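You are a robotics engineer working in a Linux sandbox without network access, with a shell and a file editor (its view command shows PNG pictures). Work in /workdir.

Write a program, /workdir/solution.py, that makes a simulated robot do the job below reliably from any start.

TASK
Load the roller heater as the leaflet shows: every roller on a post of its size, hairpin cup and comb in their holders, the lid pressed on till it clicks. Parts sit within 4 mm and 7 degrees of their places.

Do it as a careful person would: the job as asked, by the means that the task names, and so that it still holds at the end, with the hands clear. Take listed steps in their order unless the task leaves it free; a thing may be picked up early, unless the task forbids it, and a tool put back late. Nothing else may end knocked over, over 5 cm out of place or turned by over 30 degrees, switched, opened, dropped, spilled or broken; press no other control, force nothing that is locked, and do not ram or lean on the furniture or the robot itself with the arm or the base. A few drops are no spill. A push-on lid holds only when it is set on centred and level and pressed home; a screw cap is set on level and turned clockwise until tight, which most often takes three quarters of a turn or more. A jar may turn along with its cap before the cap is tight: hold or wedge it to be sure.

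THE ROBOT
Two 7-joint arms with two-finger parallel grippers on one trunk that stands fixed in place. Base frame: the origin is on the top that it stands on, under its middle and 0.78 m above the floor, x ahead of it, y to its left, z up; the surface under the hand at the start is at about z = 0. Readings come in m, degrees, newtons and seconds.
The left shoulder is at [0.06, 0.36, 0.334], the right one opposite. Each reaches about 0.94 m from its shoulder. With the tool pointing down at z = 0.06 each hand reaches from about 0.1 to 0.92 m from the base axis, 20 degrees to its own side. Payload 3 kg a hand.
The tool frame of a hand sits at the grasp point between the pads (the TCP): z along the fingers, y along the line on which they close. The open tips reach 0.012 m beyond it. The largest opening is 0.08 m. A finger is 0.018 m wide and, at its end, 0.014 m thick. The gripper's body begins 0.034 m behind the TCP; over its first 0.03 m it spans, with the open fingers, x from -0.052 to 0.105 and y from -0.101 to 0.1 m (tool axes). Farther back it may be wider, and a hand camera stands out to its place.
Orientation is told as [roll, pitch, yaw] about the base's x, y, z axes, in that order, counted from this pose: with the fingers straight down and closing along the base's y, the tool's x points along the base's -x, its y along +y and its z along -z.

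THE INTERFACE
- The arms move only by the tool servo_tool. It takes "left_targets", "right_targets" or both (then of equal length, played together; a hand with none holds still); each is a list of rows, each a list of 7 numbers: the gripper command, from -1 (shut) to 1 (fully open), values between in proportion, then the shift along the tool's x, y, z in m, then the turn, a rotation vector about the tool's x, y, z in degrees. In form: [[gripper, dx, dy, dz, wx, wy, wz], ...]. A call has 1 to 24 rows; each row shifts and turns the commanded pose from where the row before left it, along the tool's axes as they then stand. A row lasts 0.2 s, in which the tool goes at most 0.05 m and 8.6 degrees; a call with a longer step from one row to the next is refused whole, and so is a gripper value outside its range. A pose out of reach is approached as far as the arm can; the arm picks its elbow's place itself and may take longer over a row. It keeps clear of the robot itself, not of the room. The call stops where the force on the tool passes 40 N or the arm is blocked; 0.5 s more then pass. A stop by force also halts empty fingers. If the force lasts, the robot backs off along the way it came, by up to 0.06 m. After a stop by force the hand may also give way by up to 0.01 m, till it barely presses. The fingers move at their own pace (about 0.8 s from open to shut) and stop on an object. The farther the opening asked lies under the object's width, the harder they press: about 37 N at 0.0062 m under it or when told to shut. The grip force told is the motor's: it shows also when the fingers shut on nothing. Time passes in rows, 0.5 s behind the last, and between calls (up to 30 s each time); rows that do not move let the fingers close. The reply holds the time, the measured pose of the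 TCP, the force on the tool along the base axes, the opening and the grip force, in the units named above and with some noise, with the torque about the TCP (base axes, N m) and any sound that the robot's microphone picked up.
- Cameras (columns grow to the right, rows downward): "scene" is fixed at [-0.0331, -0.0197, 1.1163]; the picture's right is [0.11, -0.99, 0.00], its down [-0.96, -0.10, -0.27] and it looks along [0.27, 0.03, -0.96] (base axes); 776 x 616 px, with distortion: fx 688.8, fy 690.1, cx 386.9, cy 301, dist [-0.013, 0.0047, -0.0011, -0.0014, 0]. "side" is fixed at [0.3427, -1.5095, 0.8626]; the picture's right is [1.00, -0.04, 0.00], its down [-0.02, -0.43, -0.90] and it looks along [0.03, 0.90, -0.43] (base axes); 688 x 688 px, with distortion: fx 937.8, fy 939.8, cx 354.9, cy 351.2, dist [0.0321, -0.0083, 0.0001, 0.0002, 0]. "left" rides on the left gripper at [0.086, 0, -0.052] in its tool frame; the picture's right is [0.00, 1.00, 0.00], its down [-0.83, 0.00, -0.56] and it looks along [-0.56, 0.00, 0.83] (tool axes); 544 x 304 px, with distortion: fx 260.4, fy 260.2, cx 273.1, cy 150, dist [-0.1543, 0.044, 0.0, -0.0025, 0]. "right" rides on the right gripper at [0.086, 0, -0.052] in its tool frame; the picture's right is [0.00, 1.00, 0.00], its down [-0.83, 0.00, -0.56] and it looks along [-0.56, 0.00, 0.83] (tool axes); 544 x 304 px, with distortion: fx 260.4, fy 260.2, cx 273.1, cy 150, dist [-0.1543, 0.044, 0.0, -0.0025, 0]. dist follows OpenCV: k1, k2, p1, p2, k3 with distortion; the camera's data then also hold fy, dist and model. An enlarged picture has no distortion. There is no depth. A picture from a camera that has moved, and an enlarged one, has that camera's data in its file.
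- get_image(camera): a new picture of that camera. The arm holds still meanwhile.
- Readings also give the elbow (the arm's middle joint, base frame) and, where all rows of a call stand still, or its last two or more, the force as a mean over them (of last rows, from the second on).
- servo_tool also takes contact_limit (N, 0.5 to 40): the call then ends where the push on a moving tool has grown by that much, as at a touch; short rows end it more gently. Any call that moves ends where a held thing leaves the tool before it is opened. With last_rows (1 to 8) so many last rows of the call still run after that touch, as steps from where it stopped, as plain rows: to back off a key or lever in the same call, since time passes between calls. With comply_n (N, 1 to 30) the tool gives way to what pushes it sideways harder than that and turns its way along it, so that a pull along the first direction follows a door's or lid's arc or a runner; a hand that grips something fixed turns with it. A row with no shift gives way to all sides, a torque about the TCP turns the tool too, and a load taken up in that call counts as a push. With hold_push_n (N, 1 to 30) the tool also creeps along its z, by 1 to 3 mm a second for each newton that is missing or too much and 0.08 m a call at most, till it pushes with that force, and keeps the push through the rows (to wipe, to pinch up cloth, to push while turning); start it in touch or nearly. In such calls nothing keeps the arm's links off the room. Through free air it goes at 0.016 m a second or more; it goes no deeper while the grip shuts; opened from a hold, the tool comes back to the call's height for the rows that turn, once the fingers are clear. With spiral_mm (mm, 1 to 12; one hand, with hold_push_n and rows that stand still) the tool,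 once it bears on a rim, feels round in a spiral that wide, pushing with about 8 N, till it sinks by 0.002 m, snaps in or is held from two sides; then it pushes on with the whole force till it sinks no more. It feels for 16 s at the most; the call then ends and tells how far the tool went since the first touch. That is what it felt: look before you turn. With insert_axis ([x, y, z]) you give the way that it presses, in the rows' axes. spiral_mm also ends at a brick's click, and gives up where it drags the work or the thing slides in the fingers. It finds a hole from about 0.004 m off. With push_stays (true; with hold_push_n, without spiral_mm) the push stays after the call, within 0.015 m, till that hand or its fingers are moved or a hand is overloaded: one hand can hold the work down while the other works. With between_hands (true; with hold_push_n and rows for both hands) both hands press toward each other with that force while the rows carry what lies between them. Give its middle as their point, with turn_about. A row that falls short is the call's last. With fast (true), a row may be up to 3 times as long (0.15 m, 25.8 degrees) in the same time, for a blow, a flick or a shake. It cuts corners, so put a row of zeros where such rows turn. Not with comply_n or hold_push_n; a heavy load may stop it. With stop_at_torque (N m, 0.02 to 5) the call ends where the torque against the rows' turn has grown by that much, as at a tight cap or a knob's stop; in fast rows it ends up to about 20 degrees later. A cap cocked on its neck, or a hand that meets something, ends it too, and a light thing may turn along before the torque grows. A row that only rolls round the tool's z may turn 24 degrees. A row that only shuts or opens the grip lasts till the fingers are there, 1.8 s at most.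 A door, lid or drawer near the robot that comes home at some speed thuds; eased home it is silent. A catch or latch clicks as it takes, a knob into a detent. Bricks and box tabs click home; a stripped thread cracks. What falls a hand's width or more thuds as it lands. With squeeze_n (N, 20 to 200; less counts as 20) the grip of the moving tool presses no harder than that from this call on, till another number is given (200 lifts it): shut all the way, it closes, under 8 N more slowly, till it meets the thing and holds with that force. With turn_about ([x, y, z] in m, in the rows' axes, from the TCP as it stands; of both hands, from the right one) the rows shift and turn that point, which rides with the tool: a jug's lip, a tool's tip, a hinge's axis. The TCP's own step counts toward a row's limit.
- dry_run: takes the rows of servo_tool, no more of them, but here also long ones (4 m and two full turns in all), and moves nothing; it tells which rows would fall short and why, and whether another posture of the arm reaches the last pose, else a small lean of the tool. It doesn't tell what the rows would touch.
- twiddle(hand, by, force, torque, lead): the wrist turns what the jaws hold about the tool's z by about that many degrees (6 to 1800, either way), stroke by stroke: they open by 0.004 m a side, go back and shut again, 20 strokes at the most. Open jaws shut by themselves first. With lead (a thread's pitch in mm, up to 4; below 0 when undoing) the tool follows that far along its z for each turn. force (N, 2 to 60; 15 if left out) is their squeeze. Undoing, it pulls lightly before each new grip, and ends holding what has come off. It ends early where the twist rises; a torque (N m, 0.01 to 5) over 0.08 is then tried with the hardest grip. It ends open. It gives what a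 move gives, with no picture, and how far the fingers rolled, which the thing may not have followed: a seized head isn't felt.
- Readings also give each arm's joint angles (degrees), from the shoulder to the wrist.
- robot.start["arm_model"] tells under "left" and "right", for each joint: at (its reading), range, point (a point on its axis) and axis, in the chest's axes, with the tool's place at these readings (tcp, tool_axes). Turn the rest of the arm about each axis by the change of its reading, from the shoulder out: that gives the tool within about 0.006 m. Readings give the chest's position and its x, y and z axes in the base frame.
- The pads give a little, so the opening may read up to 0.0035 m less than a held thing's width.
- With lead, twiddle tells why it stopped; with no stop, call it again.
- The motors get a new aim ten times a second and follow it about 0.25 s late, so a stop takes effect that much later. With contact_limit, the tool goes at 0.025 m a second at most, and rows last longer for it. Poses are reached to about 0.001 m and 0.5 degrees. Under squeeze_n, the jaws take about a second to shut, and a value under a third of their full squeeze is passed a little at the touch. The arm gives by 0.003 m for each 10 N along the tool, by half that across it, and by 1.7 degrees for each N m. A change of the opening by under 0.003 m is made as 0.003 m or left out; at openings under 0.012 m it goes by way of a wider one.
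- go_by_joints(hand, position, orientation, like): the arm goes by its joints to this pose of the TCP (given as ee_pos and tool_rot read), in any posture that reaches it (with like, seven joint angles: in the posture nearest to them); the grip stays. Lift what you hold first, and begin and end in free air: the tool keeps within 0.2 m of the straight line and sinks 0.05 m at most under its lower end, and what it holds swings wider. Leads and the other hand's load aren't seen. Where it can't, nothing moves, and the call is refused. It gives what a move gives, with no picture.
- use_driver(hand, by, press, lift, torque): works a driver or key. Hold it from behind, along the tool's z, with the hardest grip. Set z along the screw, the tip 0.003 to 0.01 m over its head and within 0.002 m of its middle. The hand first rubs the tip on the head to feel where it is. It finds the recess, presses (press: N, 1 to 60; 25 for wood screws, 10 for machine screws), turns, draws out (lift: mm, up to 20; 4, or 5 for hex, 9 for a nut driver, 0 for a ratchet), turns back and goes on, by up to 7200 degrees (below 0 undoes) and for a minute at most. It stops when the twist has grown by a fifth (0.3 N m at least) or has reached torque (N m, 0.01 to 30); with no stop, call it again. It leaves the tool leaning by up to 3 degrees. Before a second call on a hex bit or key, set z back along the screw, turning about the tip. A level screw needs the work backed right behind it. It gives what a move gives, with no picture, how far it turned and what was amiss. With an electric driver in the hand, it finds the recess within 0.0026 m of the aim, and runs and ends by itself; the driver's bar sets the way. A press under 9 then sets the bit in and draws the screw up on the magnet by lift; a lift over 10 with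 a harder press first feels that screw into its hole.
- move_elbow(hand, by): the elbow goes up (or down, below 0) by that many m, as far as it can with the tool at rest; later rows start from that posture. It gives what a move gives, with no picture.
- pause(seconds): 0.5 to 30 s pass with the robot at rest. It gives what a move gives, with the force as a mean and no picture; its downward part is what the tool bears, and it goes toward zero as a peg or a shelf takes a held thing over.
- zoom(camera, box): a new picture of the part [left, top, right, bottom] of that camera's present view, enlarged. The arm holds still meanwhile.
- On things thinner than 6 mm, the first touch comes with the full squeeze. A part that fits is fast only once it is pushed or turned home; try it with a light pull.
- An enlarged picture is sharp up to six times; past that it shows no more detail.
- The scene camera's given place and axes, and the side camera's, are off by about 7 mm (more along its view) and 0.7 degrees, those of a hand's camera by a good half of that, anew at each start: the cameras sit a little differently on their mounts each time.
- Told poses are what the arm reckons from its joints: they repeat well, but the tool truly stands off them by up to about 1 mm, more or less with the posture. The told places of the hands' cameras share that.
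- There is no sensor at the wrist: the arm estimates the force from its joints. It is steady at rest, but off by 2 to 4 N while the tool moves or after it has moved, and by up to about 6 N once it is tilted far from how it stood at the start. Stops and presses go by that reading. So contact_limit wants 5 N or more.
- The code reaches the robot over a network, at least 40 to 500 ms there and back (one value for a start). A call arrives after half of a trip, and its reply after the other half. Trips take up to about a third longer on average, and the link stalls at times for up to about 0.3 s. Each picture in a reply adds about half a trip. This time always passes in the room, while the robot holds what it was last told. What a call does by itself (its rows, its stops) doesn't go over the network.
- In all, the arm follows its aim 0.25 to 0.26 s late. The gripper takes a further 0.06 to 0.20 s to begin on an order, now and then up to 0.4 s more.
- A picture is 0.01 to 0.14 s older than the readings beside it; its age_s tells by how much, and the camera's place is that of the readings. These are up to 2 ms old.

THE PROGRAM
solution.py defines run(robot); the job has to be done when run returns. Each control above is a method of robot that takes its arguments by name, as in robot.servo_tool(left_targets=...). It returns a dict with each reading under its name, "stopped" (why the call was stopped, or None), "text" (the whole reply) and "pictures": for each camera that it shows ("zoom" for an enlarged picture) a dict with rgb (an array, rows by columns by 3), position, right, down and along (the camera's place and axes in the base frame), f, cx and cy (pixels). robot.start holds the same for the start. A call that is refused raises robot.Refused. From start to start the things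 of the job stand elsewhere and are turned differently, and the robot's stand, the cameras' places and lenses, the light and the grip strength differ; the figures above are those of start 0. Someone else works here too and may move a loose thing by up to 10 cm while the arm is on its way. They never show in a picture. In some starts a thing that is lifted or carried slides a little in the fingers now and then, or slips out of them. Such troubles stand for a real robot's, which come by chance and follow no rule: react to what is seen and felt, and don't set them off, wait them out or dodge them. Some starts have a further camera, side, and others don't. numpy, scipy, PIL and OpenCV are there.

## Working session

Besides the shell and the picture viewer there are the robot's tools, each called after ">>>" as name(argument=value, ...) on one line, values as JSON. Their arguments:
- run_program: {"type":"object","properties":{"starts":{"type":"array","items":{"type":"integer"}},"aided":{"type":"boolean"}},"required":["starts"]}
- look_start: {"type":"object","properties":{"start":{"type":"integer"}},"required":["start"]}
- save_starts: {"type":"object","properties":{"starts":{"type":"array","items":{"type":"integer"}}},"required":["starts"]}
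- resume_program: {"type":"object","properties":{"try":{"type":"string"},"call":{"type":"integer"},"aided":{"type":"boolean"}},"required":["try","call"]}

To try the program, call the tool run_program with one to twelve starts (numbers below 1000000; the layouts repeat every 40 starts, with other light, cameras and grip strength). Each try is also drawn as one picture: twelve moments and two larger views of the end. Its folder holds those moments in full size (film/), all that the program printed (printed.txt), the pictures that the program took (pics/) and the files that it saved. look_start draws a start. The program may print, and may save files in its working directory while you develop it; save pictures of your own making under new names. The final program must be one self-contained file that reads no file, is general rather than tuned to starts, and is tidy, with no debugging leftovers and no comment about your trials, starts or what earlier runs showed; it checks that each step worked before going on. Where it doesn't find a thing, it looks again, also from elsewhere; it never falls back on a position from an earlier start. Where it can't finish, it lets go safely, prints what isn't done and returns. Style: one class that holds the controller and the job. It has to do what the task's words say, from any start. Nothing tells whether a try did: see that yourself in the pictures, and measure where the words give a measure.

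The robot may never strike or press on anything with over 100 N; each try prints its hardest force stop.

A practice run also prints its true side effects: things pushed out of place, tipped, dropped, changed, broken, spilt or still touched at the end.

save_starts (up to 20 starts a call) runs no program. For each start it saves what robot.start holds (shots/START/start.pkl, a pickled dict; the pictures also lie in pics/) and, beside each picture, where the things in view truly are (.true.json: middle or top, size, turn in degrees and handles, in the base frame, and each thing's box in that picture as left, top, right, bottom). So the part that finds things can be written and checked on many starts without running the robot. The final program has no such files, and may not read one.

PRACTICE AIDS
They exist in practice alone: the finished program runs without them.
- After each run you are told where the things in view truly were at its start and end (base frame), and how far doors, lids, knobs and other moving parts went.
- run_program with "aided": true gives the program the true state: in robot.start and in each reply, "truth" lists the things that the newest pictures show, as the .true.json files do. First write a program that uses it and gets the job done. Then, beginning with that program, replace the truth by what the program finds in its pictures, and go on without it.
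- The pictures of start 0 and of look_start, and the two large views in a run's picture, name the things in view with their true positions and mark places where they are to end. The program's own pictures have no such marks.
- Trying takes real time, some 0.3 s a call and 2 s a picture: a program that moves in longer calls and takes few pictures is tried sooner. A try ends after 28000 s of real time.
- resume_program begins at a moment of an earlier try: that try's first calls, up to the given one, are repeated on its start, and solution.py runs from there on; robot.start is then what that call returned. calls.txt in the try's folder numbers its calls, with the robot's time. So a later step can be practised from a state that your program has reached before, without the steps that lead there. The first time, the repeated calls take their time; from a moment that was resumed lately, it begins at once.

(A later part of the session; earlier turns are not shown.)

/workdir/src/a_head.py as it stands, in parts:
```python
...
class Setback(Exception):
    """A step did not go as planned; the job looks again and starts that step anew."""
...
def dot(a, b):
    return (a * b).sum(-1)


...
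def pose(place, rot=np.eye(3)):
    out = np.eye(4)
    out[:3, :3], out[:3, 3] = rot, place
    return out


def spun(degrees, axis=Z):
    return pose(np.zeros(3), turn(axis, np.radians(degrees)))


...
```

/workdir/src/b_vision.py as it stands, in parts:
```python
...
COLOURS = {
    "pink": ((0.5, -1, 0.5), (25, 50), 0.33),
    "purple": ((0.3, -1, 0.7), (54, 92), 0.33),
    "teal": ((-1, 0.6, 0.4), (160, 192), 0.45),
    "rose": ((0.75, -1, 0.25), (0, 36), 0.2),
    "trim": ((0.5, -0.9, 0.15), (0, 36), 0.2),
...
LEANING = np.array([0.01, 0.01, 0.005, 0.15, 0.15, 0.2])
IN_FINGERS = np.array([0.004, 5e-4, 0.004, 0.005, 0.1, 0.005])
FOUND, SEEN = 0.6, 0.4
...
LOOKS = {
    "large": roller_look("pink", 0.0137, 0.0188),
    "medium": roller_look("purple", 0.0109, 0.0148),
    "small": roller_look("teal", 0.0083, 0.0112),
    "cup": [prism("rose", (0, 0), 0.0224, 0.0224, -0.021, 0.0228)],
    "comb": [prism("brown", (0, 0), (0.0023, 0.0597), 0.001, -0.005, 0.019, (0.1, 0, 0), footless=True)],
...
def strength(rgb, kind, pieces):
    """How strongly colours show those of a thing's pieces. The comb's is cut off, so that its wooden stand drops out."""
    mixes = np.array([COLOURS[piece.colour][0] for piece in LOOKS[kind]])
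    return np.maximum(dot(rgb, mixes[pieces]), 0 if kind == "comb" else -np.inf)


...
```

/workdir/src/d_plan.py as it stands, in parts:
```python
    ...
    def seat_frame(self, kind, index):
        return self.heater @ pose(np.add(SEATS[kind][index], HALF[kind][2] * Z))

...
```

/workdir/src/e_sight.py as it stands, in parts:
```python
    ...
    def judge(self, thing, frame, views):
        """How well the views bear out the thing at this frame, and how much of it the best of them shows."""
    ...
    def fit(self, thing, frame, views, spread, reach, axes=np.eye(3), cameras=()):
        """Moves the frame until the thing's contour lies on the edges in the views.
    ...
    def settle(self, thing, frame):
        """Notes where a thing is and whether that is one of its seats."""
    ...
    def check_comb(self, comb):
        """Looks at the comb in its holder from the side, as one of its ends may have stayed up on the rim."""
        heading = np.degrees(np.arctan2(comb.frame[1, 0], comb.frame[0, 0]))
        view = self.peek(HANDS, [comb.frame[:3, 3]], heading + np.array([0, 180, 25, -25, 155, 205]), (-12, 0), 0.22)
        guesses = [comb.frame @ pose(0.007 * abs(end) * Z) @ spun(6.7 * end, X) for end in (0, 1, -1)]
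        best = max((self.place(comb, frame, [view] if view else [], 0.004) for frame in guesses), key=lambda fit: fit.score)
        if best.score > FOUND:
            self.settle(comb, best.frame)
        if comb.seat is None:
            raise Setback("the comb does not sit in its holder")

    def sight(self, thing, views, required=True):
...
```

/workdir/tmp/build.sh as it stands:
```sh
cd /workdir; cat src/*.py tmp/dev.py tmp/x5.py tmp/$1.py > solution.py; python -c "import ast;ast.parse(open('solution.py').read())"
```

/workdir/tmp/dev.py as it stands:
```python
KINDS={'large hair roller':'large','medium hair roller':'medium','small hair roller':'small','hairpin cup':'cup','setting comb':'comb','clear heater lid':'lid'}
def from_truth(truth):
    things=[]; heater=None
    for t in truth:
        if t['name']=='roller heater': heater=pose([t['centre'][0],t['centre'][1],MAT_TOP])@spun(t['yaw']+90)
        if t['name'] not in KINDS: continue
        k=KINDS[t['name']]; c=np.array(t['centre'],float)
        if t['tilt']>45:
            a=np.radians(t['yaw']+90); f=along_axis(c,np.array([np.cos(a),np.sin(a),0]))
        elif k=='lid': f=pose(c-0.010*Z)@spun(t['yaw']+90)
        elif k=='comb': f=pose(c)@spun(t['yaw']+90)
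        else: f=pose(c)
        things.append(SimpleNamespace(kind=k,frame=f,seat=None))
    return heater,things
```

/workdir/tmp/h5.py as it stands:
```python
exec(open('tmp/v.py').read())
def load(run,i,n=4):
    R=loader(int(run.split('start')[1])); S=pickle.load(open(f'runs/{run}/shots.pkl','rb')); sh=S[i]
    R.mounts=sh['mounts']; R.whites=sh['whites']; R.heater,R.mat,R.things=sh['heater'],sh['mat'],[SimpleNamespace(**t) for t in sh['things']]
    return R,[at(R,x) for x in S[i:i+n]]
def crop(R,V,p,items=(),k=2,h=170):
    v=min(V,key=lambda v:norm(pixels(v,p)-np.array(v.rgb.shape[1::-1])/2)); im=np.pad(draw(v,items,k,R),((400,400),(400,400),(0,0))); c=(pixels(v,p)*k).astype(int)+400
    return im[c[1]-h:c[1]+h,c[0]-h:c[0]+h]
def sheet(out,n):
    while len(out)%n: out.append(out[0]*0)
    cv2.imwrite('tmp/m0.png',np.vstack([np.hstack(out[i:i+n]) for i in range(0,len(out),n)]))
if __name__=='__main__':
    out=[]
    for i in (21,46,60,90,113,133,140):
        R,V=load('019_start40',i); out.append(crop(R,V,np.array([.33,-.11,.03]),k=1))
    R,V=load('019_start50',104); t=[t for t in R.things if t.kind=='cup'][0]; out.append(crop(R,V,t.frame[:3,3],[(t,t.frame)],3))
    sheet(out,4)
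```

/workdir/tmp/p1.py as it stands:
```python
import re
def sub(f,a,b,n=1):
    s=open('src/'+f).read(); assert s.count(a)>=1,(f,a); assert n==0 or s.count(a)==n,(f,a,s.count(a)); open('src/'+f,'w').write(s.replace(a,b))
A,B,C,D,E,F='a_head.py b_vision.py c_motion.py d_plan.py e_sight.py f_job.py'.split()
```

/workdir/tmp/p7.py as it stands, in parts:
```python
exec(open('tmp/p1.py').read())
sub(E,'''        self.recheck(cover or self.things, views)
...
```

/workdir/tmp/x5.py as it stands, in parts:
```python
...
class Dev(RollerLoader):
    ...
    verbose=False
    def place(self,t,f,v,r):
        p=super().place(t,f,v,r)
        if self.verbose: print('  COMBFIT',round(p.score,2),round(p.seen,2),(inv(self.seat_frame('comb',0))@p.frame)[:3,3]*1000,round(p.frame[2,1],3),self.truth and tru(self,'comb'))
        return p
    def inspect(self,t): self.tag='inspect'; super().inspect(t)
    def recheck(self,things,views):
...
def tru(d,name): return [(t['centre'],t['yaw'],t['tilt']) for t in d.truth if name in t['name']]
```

```bash
cd /workdir; export OMP_NUM_THREADS=1; cat > tmp/p8.py <<'EOF'
exec(open('tmp/p1.py').read())
sub(B,'''    """How strongly colours show those of a thing's pieces. The comb's is cut off, so that its wooden stand drops out."""
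    mixes = np.array([COLOURS[piece.colour][0] for piece in LOOKS[kind]])
    return np.maximum(dot(rgb, mixes[pieces]), 0 if kind == "comb" else -np.inf)
''','''    """How strongly colours show those of a thing's pieces. The comb's is cut off, so that lighter wood drops out."""
    mixed = dot(rgb, np.array([COLOURS[piece.colour][0] for piece in LOOKS[kind]])[pieces])
    return np.maximum(mixed - np.maximum(rgb.mean(-1) - 75, 0) / 2, 0) if kind == "comb" else mixed
''')
sub(B,"IN_FINGERS =","IN_SLOT = np.array([3e-4, 0.005, 3e-4, 0.003, 1e-4, 0.003])\nIN_FINGERS =")
sub(E,'''        guesses = [comb.frame @ pose(0.007 * abs(end) * Z) @ spun(6.7 * end, X) for end in (0, 1, -1)]
        best = max((self.place(comb, frame, [view] if view else [], 0.004) for frame in guesses), key=lambda fit: fit.score)
        if best.score > FOUND:
            self.settle(comb, best.frame)
        if comb.seat is None:
            raise Setback("the comb does not sit in its holder")
''','''        if not view:
            return
        guesses = [comb.frame @ pose([0, 0.002 * end, 0.007 * abs(end)]) @ spun(6.7 * end, X) for end in (0, 1, -1)]
        frames = [self.fit(comb, frame, [view], IN_SLOT, 0.005, comb.frame[:3, :3]) for frame in guesses]
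        scores = [self.judge(comb, frame, [view])[0] for frame in frames]
        if max(scores) > max(FOUND, scores[0] + 0.1):
            comb.frame, comb.seat = frames[np.argmax(scores)], None
            raise Setback("one end of the comb has stayed up")
''')
EOF
python tmp/p8.py; python - <<'EOF'
s=open('/workdir/tmp/x5.py').read()
a=s.index("    def place(self,t,f,v,r):"); b=s.index("    def inspect(self,t):")
s=s[:a]+"""    def judge(self,t,f,v):
        p=super().judge(t,f,v)
        if self.verbose: print('  COMBFIT',np.round(p,2),(inv(self.seat_frame('comb',0))@f)[:3,3]*1000,round(f[2,1],3),self.truth and tru(self,'comb'))
        return p
"""+s[b:]
open('/workdir/tmp/x5.py','w').write(s)
EOF
cat > tmp/h9.py <<'EOF'
__name__='x'; exec(open('tmp/h5.py').read())
R,V=load('020_start40',0,1); comb=[t for t in R.things if t.kind=='comb'][0]; v=V[0]; out=[]
for end in (0,1,-1):
    f=comb.frame @ pose([0, 0.002 * end, 0.007 * abs(end)]) @ spun(6.7 * end, X); f=R.fit(comb,f,V,IN_SLOT,.005,comb.frame[:3,:3])
    print(end,R.judge(comb,f,V),f[:3,3]*1000,f[2,1])
    out.append(crop(R,V,comb.frame[:3,3],[(comb,f)],4,h=340)[170:-170])
sheet(out,2)
EOF
python tmp/h9.py; cat tmp/h7.py; python tmp/h7.py
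```

```text
0 (np.float64(0.4366813767412271), np.float64(1.0)) [255.8  149.45  63.  ] 1.570095764422904e-05
1 (np.float64(0.9950929931837009), np.float64(1.0)) [255.82 150.1   69.97] 0.11669805186899487
-1 (np.float64(0.2870643698204931), np.float64(1.0)) [255.85 147.43  70.  ] -0.11664452825263649
__name__='x'; exec(open('tmp/h5.py').read())
res={}
for run in sorted(glob.glob('runs/01[679]_start*')):
    S=pickle.load(open(run+'/shots.pkl','rb')); R=loader(int(run.split('start')[1]))
    tiles=[i for i in range(len(S)-3) if all(S[i+k]['cam']=='scene' and S[i+k]['tag']=='survey' for k in range(4))]
    for i in tiles:
        sh=S[i]; R.mounts=sh['mounts']; R.whites=sh['whites']; R.heater,R.mat,R.things=sh['heater'],sh['mat'],[SimpleNamespace(**t) for t in sh['things']]
        V=[at(R,x) for x in S[i:i+4]]; covered=any(t.kind=='lid' and t.seat is not None for t in R.things)
        if len(R.things)<13: continue
        for k in SEATS:
            if covered and k!='lid': continue
            for j in range(len(SEATS[k])):
                t=[t for t in R.things if t.kind==k and t.seat==j]
                th=t[0] if t else SimpleNamespace(kind=k)
                res.setdefault((k,bool(t)),[]).append(R.judge(th,R.seat_frame(k,j),V))
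for k,v in sorted(res.items()):
    v=np.array(v); print(k,len(v),'score',np.percentile(v[:,0],[0,1,5,50,95,99,100]),'seen',np.percentile(v[:,1],[0,5,50]))
('comb', False) 217 score [0.   0.   0.   0.04 0.27 0.27 0.28] seen [1. 1. 1.]
('comb', True) 12 score [0.44 0.45 0.49 0.92 1.   1.   1.  ] seen [1. 1. 1.]
('cup', False) 175 score [0.01 0.01 0.01 0.04 0.29 0.34 0.43] seen [1. 1. 1.]
('cup', True) 54 score [0.43 0.45 0.47 0.54 0.73 0.93 0.93] seen [1. 1. 1.]
('large', False) 121 score [0. 0. 0. 0. 0. 0. 0.] seen [1. 1. 1.]
('large', True) 795 score [0.34 0.78 0.81 1.   1.   1.   1.  ] seen [1. 1. 1.]
('lid', False) 229 score [0.   0.   0.   0.   0.02 0.03 0.03] seen [0.79 0.79 1.  ]
('lid', True) 12 score [0.73 0.73 0.74 0.84 0.88 0.89 0.89] seen [0.79 0.91 1.  ]
('medium', False) 281 score [0.   0.   0.   0.   0.01 0.01 0.01] seen [1. 1. 1.]
('medium', True) 406 score [0.44 0.87 0.93 1.   1.   1.   1.  ] seen [1. 1. 1.]
('small', False) 425 score [0.   0.   0.   0.02 0.03 0.04 0.04] seen [1. 1. 1.]
('small', True) 262 score [0.44 0.76 1.   1.   1.   1.   1.  ] seen [1. 1. 1.]
```

View /workdir/tmp/m0.png

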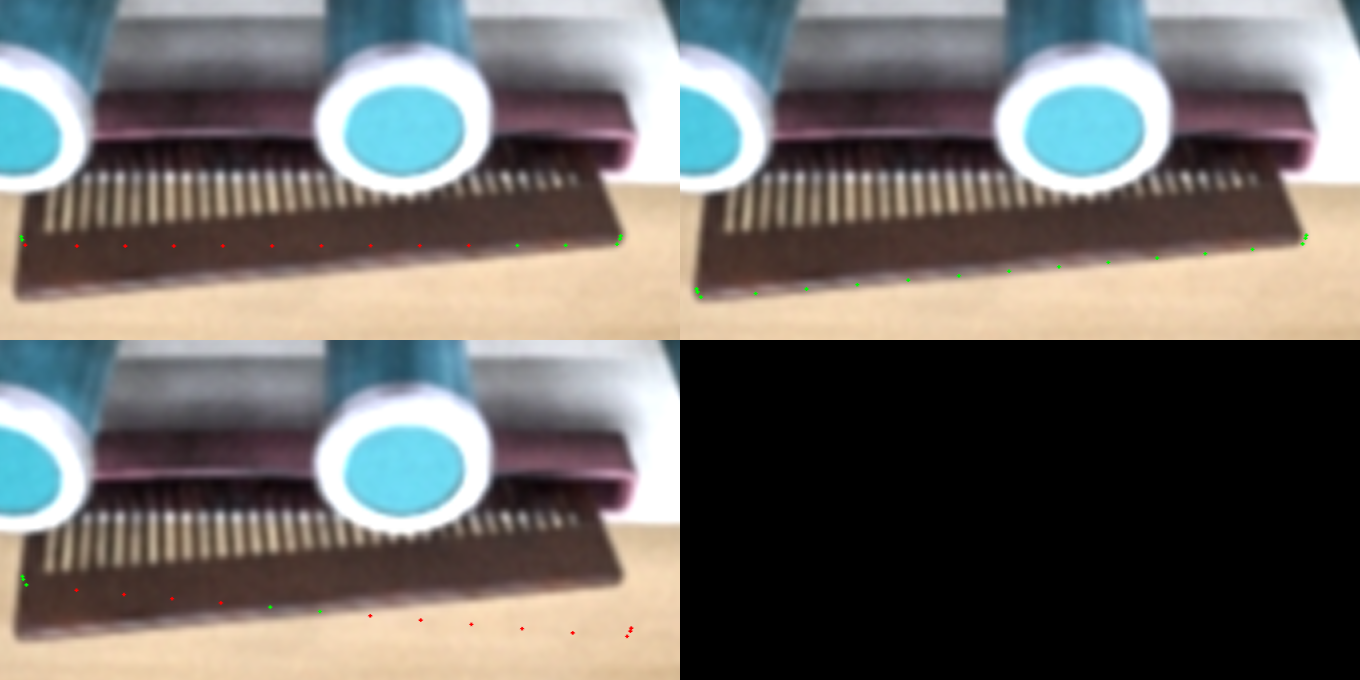

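```bash
cd /workdir; sh tmp/build.sh m_e2; export OMP_NUM_THREADS=1; (python tmp/t3.py 0 2 $(seq 0 39) > tmp/o1.txt 2>&1 &)
```

```text
(no output)
```

>>> resume_program(try="019_start40", call=438, aided=true)

```text
start 40: the program ran to its end; ended at 940 s after 99 calls; force stops 0; side effects: none; picture: runs/021_start40/film.png
truly, at the start (base frame, m): roller heater middle [0.343, 0.102, 0.052], turned -89.0 degrees; large hair roller middle [0.265, -0.239, 0.04], turned -89.0 degrees; large hair roller middle [0.334, -0.093, 0.04], turned -89.0 degrees; large hair roller middle [0.407, -0.164, 0.04], turned -89.0 degrees; large hair roller middle [0.478, -0.091, 0.04], turned -89.0 degrees; medium hair roller middle [0.173, -0.178, 0.016], turned 92.0 degrees; medium hair roller middle [0.222, -0.328, 0.04], turned -114.0 degrees; medium hair roller middle [0.479, -0.162, 0.04], turned -89.0 degrees; small hair roller middle [0.174, -0.24, 0.012], turned -88.0 degrees; small hair roller middle [0.335, -0.165, 0.04], turned -89.0 degrees; small hair roller middle [0.406, -0.092, 0.04], turned -89.0 degrees; hairpin cup middle [0.409, -0.236, 0.032], turned -89.0 degrees; setting comb middle [0.252, 0.38, 0.029], turned -89.0 degrees; clear heater lid middle [0.397, 0.405, 0.062], turned -89.0 degrees; iron heat dial middle [0.495, -0.435, 0.085], turned to 0.0 degrees (shut 0.0, open 270.0); iron middle [0.48, -0.435, 0.082], turned 0.0 degrees
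truly, at the end (base frame, m): roller heater middle [0.343, 0.102, 0.052], turned -89.0 degrees; large hair roller middle [0.413, 0.196, 0.081], turned 47.0 degrees; large hair roller middle [0.416, 0.01, 0.081], turned 20.0 degrees; large hair roller middle [0.415, 0.072, 0.081], turned -72.0 degrees; large hair roller middle [0.415, 0.135, 0.081], turned -103.0 degrees; medium hair roller middle [0.362, 0.081, 0.081], turned -104.0 degrees; medium hair roller middle [0.358, 0.195, 0.081], turned -114.0 degrees; medium hair roller middle [0.36, 0.138, 0.081], turned 47.0 degrees; small hair roller middle [0.31, 0.08, 0.081], turned 173.0 degrees; small hair roller middle [0.308, 0.194, 0.081], turned -85.0 degrees; small hair roller middle [0.309, 0.137, 0.081], turned -72.0 degrees; hairpin cup middle [0.337, 0.015, 0.073], turned 2.0 degrees; setting comb middle [0.257, 0.145, 0.063], turned -89.0 degrees; clear heater lid middle [0.365, 0.102, 0.096], turned 91.0 degrees; case lid middle [0.639, -0.8, 0.282], turned to 102.0 degrees (shut 0.0, open 102.0)
truly, parts that move: iron heat dial turns from 0 (shut) to 270 (open) degrees: 0 at the start, 0 to 0 on the way, 0 at the end; case lid turns from 0 (shut) to 102 (open) degrees: 102 at the start, 102 to 102 on the way, 102 at the end
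Setback: one end of the comb has stayed up
```

```bash
cd /workdir; sed -n '/TAKE comb/,/TAKE lid/p' runs/021_start40/log.txt | cut -c1-220; cat tmp/o1.txt
```

```text
TAKE comb [0.2551 0.1496 0.0699]  right 3.7 0.0105 
  #47 servo r {} t=857.8 p=[0.3986, -0.5963, 0.5302] rot=[0.0, 0.0, 0.2] F=[-1.5, -0.5, 0.7] T=[0.21, -0.07, 0.1] w=0.0205 g=0.0 stop=None []
  SNAP 14 right take comb
  SIGHT comb moved [-1.1  0.3  0. ] err [-1.  -0.  -0.1] [0.83 0.8 ]
  #52 servo r {} t=866.3 p=[0.2539, 0.1652, 0.1288] rot=[-0.1, -6.8, 90.2] F=[-2.8, 0.9, 0.3] T=[0.12, -0.28, -0.04] w=0.0205 g=0.1 stop=None []
  SNAP 15 right take comb
  SIGHT comb moved [0.2 0.  0.1] err [-0.8  0.   0.1] [0.8 1. ]
  #54 servo r {} t=867.7 p=[0.2548, 0.165, 0.1146] rot=[-0.1, -6.9, 89.7] F=[-1.8, 0.8, 0.6] T=[0.08, -0.07, 0.09] w=0.0205 g=0.1 stop=None []
  #55 servo r {'contact_limit': 10} t=869.5 p=[0.2544, 0.1647, 0.0891] rot=[-0.1, -6.8, 89.7] F=[-0.3, -0.3, -0.8] T=[0.16, -0.08, 0.05] w=0.0205 g=0.1 stop=None []
  #56 servo r {'squeeze_n': 40} t=870.9 p=[0.2549, 0.1647, 0.0892] rot=[-0.2, -6.8, 90.0] F=[1.5, -0.5, -1.1] T=[0.13, -0.14, 0.23] w=0.0045 g=26.9 stop=None []
  #57 servo r {} t=872.7 p=[0.2543, 0.1649, 0.1989] rot=[-0.1, -6.8, 89.7] F=[-0.8, 0.1, -2.3] T=[0.05, -0.07, -0.06] w=0.0045 g=27.2 stop=None []
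SEAT right 0 0.003 2.8 0.0067
  SNAP 16 right seat comb
  LOAD comb slid [0. 0. 0.] 0.0 err [-0.   0.4  0.1] [1.   0.78]
  #60 servo r {} t=875.6 p=[0.2557, 0.1611, 0.1685] rot=[-0.1, 0.0, 91.1] F=[-1.3, 0.9, 0.6] T=[0.0, -0.14, 0.12] w=0.0045 g=26.4 stop=None []
  #61 servo r {'contact_limit': 7} t=879.0 p=[0.2561, 0.1615, 0.1026] rot=[-0.1, 0.0, 91.1] F=[-0.4, -0.1, 0.4] T=[0.15, -0.04, 0.09] w=0.0045 g=27.6 stop=None []
  #62 servo r {'contact_limit': 7} t=880.6 p=[0.2559, 0.1619, 0.083] rot=[-0.1, 0.0, 91.1] F=[-0.1, 2.7, 1.3] T=[-0.08, -0.02, 0.15] w=0.0045 g=27.1 stop=None []
  #63 servo r {} t=881.8 p=[0.2559, 0.1619, 0.0831] rot=[-0.1, 0.0, 91.1] F=[-0.2, 2.5, 1.5] T=[-0.07, -0.03, 0.15] w=0.0115 g=0.1 stop=None []
  #64 servo r {} t=883.0 p=[0.2563, 0.1619, 0.1334] rot=[-0.1, -0.1, 91.1] F=[-2.1, 1.9, 1.4] T=[-0.07, -0.22, 0.0] w=0.0115 g=0.1 stop=None []
  SNAP 17 left combcheck
  COMBFIT [1. 1.] [ 0.0235 -0.0979 -0.0336] 0.0 [([0.256, 0.145, 0.063], -89.0, 0)]
  COMBFIT [0.07 1.  ] [0.0014 2.0994 6.9985] 0.117 [([0.256, 0.145, 0.063], -89.0, 0)]
  COMBFIT [0.07 1.  ] [ 0.0032 -2.2447  6.9964] -0.117 [([0.256, 0.145, 0.063], -89.0, 0)]
SURVEY shots 18 21 missing {} seated 12
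TAKE lid [0.4586 0.3952 0.0512]  left 0.9 0.033 
The heater is loaded and its lid has clicked.
0 seated 13 t 28   small [ 0.174 -0.24 ] LY  l c8.5 gap 12 room 18 lean 0 off [-0.004  0.     0.019] | SETDOWN [ 0.274 -0.229  0.022] 
  comb [0.252 0.38 ]   l c8.8 gap 21 room 45 lean 60 off [0.    0.035 0.017] 
The heater is loaded and its lid has clicked.
1 seated 13 t 30   large [ 0.191 -0.385]   r c9.8 gap 11 room 28 lean 48 | seat lift 0 r c6.5 gap 12 room 37 lean 48 
  large [ 0.167 -0.256] LY  l c9.5 gap 7 room 23 lean 9 off [-0.001  0.     0.019] | SETDOWN [ 0.465 -0.22   0.029] 
  large [ 0.465 -0.22 ] LY  r c8.3 gap 7 room 65 lean 9 off [-0.001 -0.     0.019] | SETDOWN [ 0.465 -0.38   0.029] 
The heater is loaded and its lid has clicked.
2 seated 13 t 22 
The heater is loaded and its lid has clicked.
3 seated 13 t 28   small [ 0.176 -0.253] LY  l c9.6 gap 13 room 26 lean 18 off [-0.006  0.     0.   ] | SETDOWN [ 0.267 -0.235  0.022] 
The heater is loaded and its lid has clicked.
4 seated 13 t 24   comb [0.198 0.328]   r c14.7 gap 7 room 21 lean 37 off [ 0.005 -0.052  0.017] | seat lift 0.003 r c8.2 gap 7 room 1 lean 36 
The heater is loaded and its lid has clicked.
5 seated 13 t 32   comb [0.26 0.42]   r c8.5 gap 9 room 3 lean 8 off [ 0.005 -0.035  0.017] | seat lift 0.003 r c2.8 gap 7 room 64 lean 0 
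The heater is loaded and its lid has clicked.
6 seated 13 t 27 
The heater is loaded and its lid has clicked.
7 seated 13 t 22 
The heater is loaded and its lid has clicked.
8 seated 13 t 24 
The heater is loaded and its lid has clicked.
9 seated 13 t 26   small [ 0.163 -0.271] LY  l c8.6 gap 6 room 35 lean 45 off [-0.006  0.    -0.019] 
The heater is loaded and its lid has clicked.
10 seated 13 t 27   medium [ 0.168 -0.268] LY  l c10.2 gap 4 room 21 lean 27 off [-0.006  0.    -0.019] 
```

```bash
cd /workdir; sh tmp/build.sh m_all
```

```text
(no output)
```

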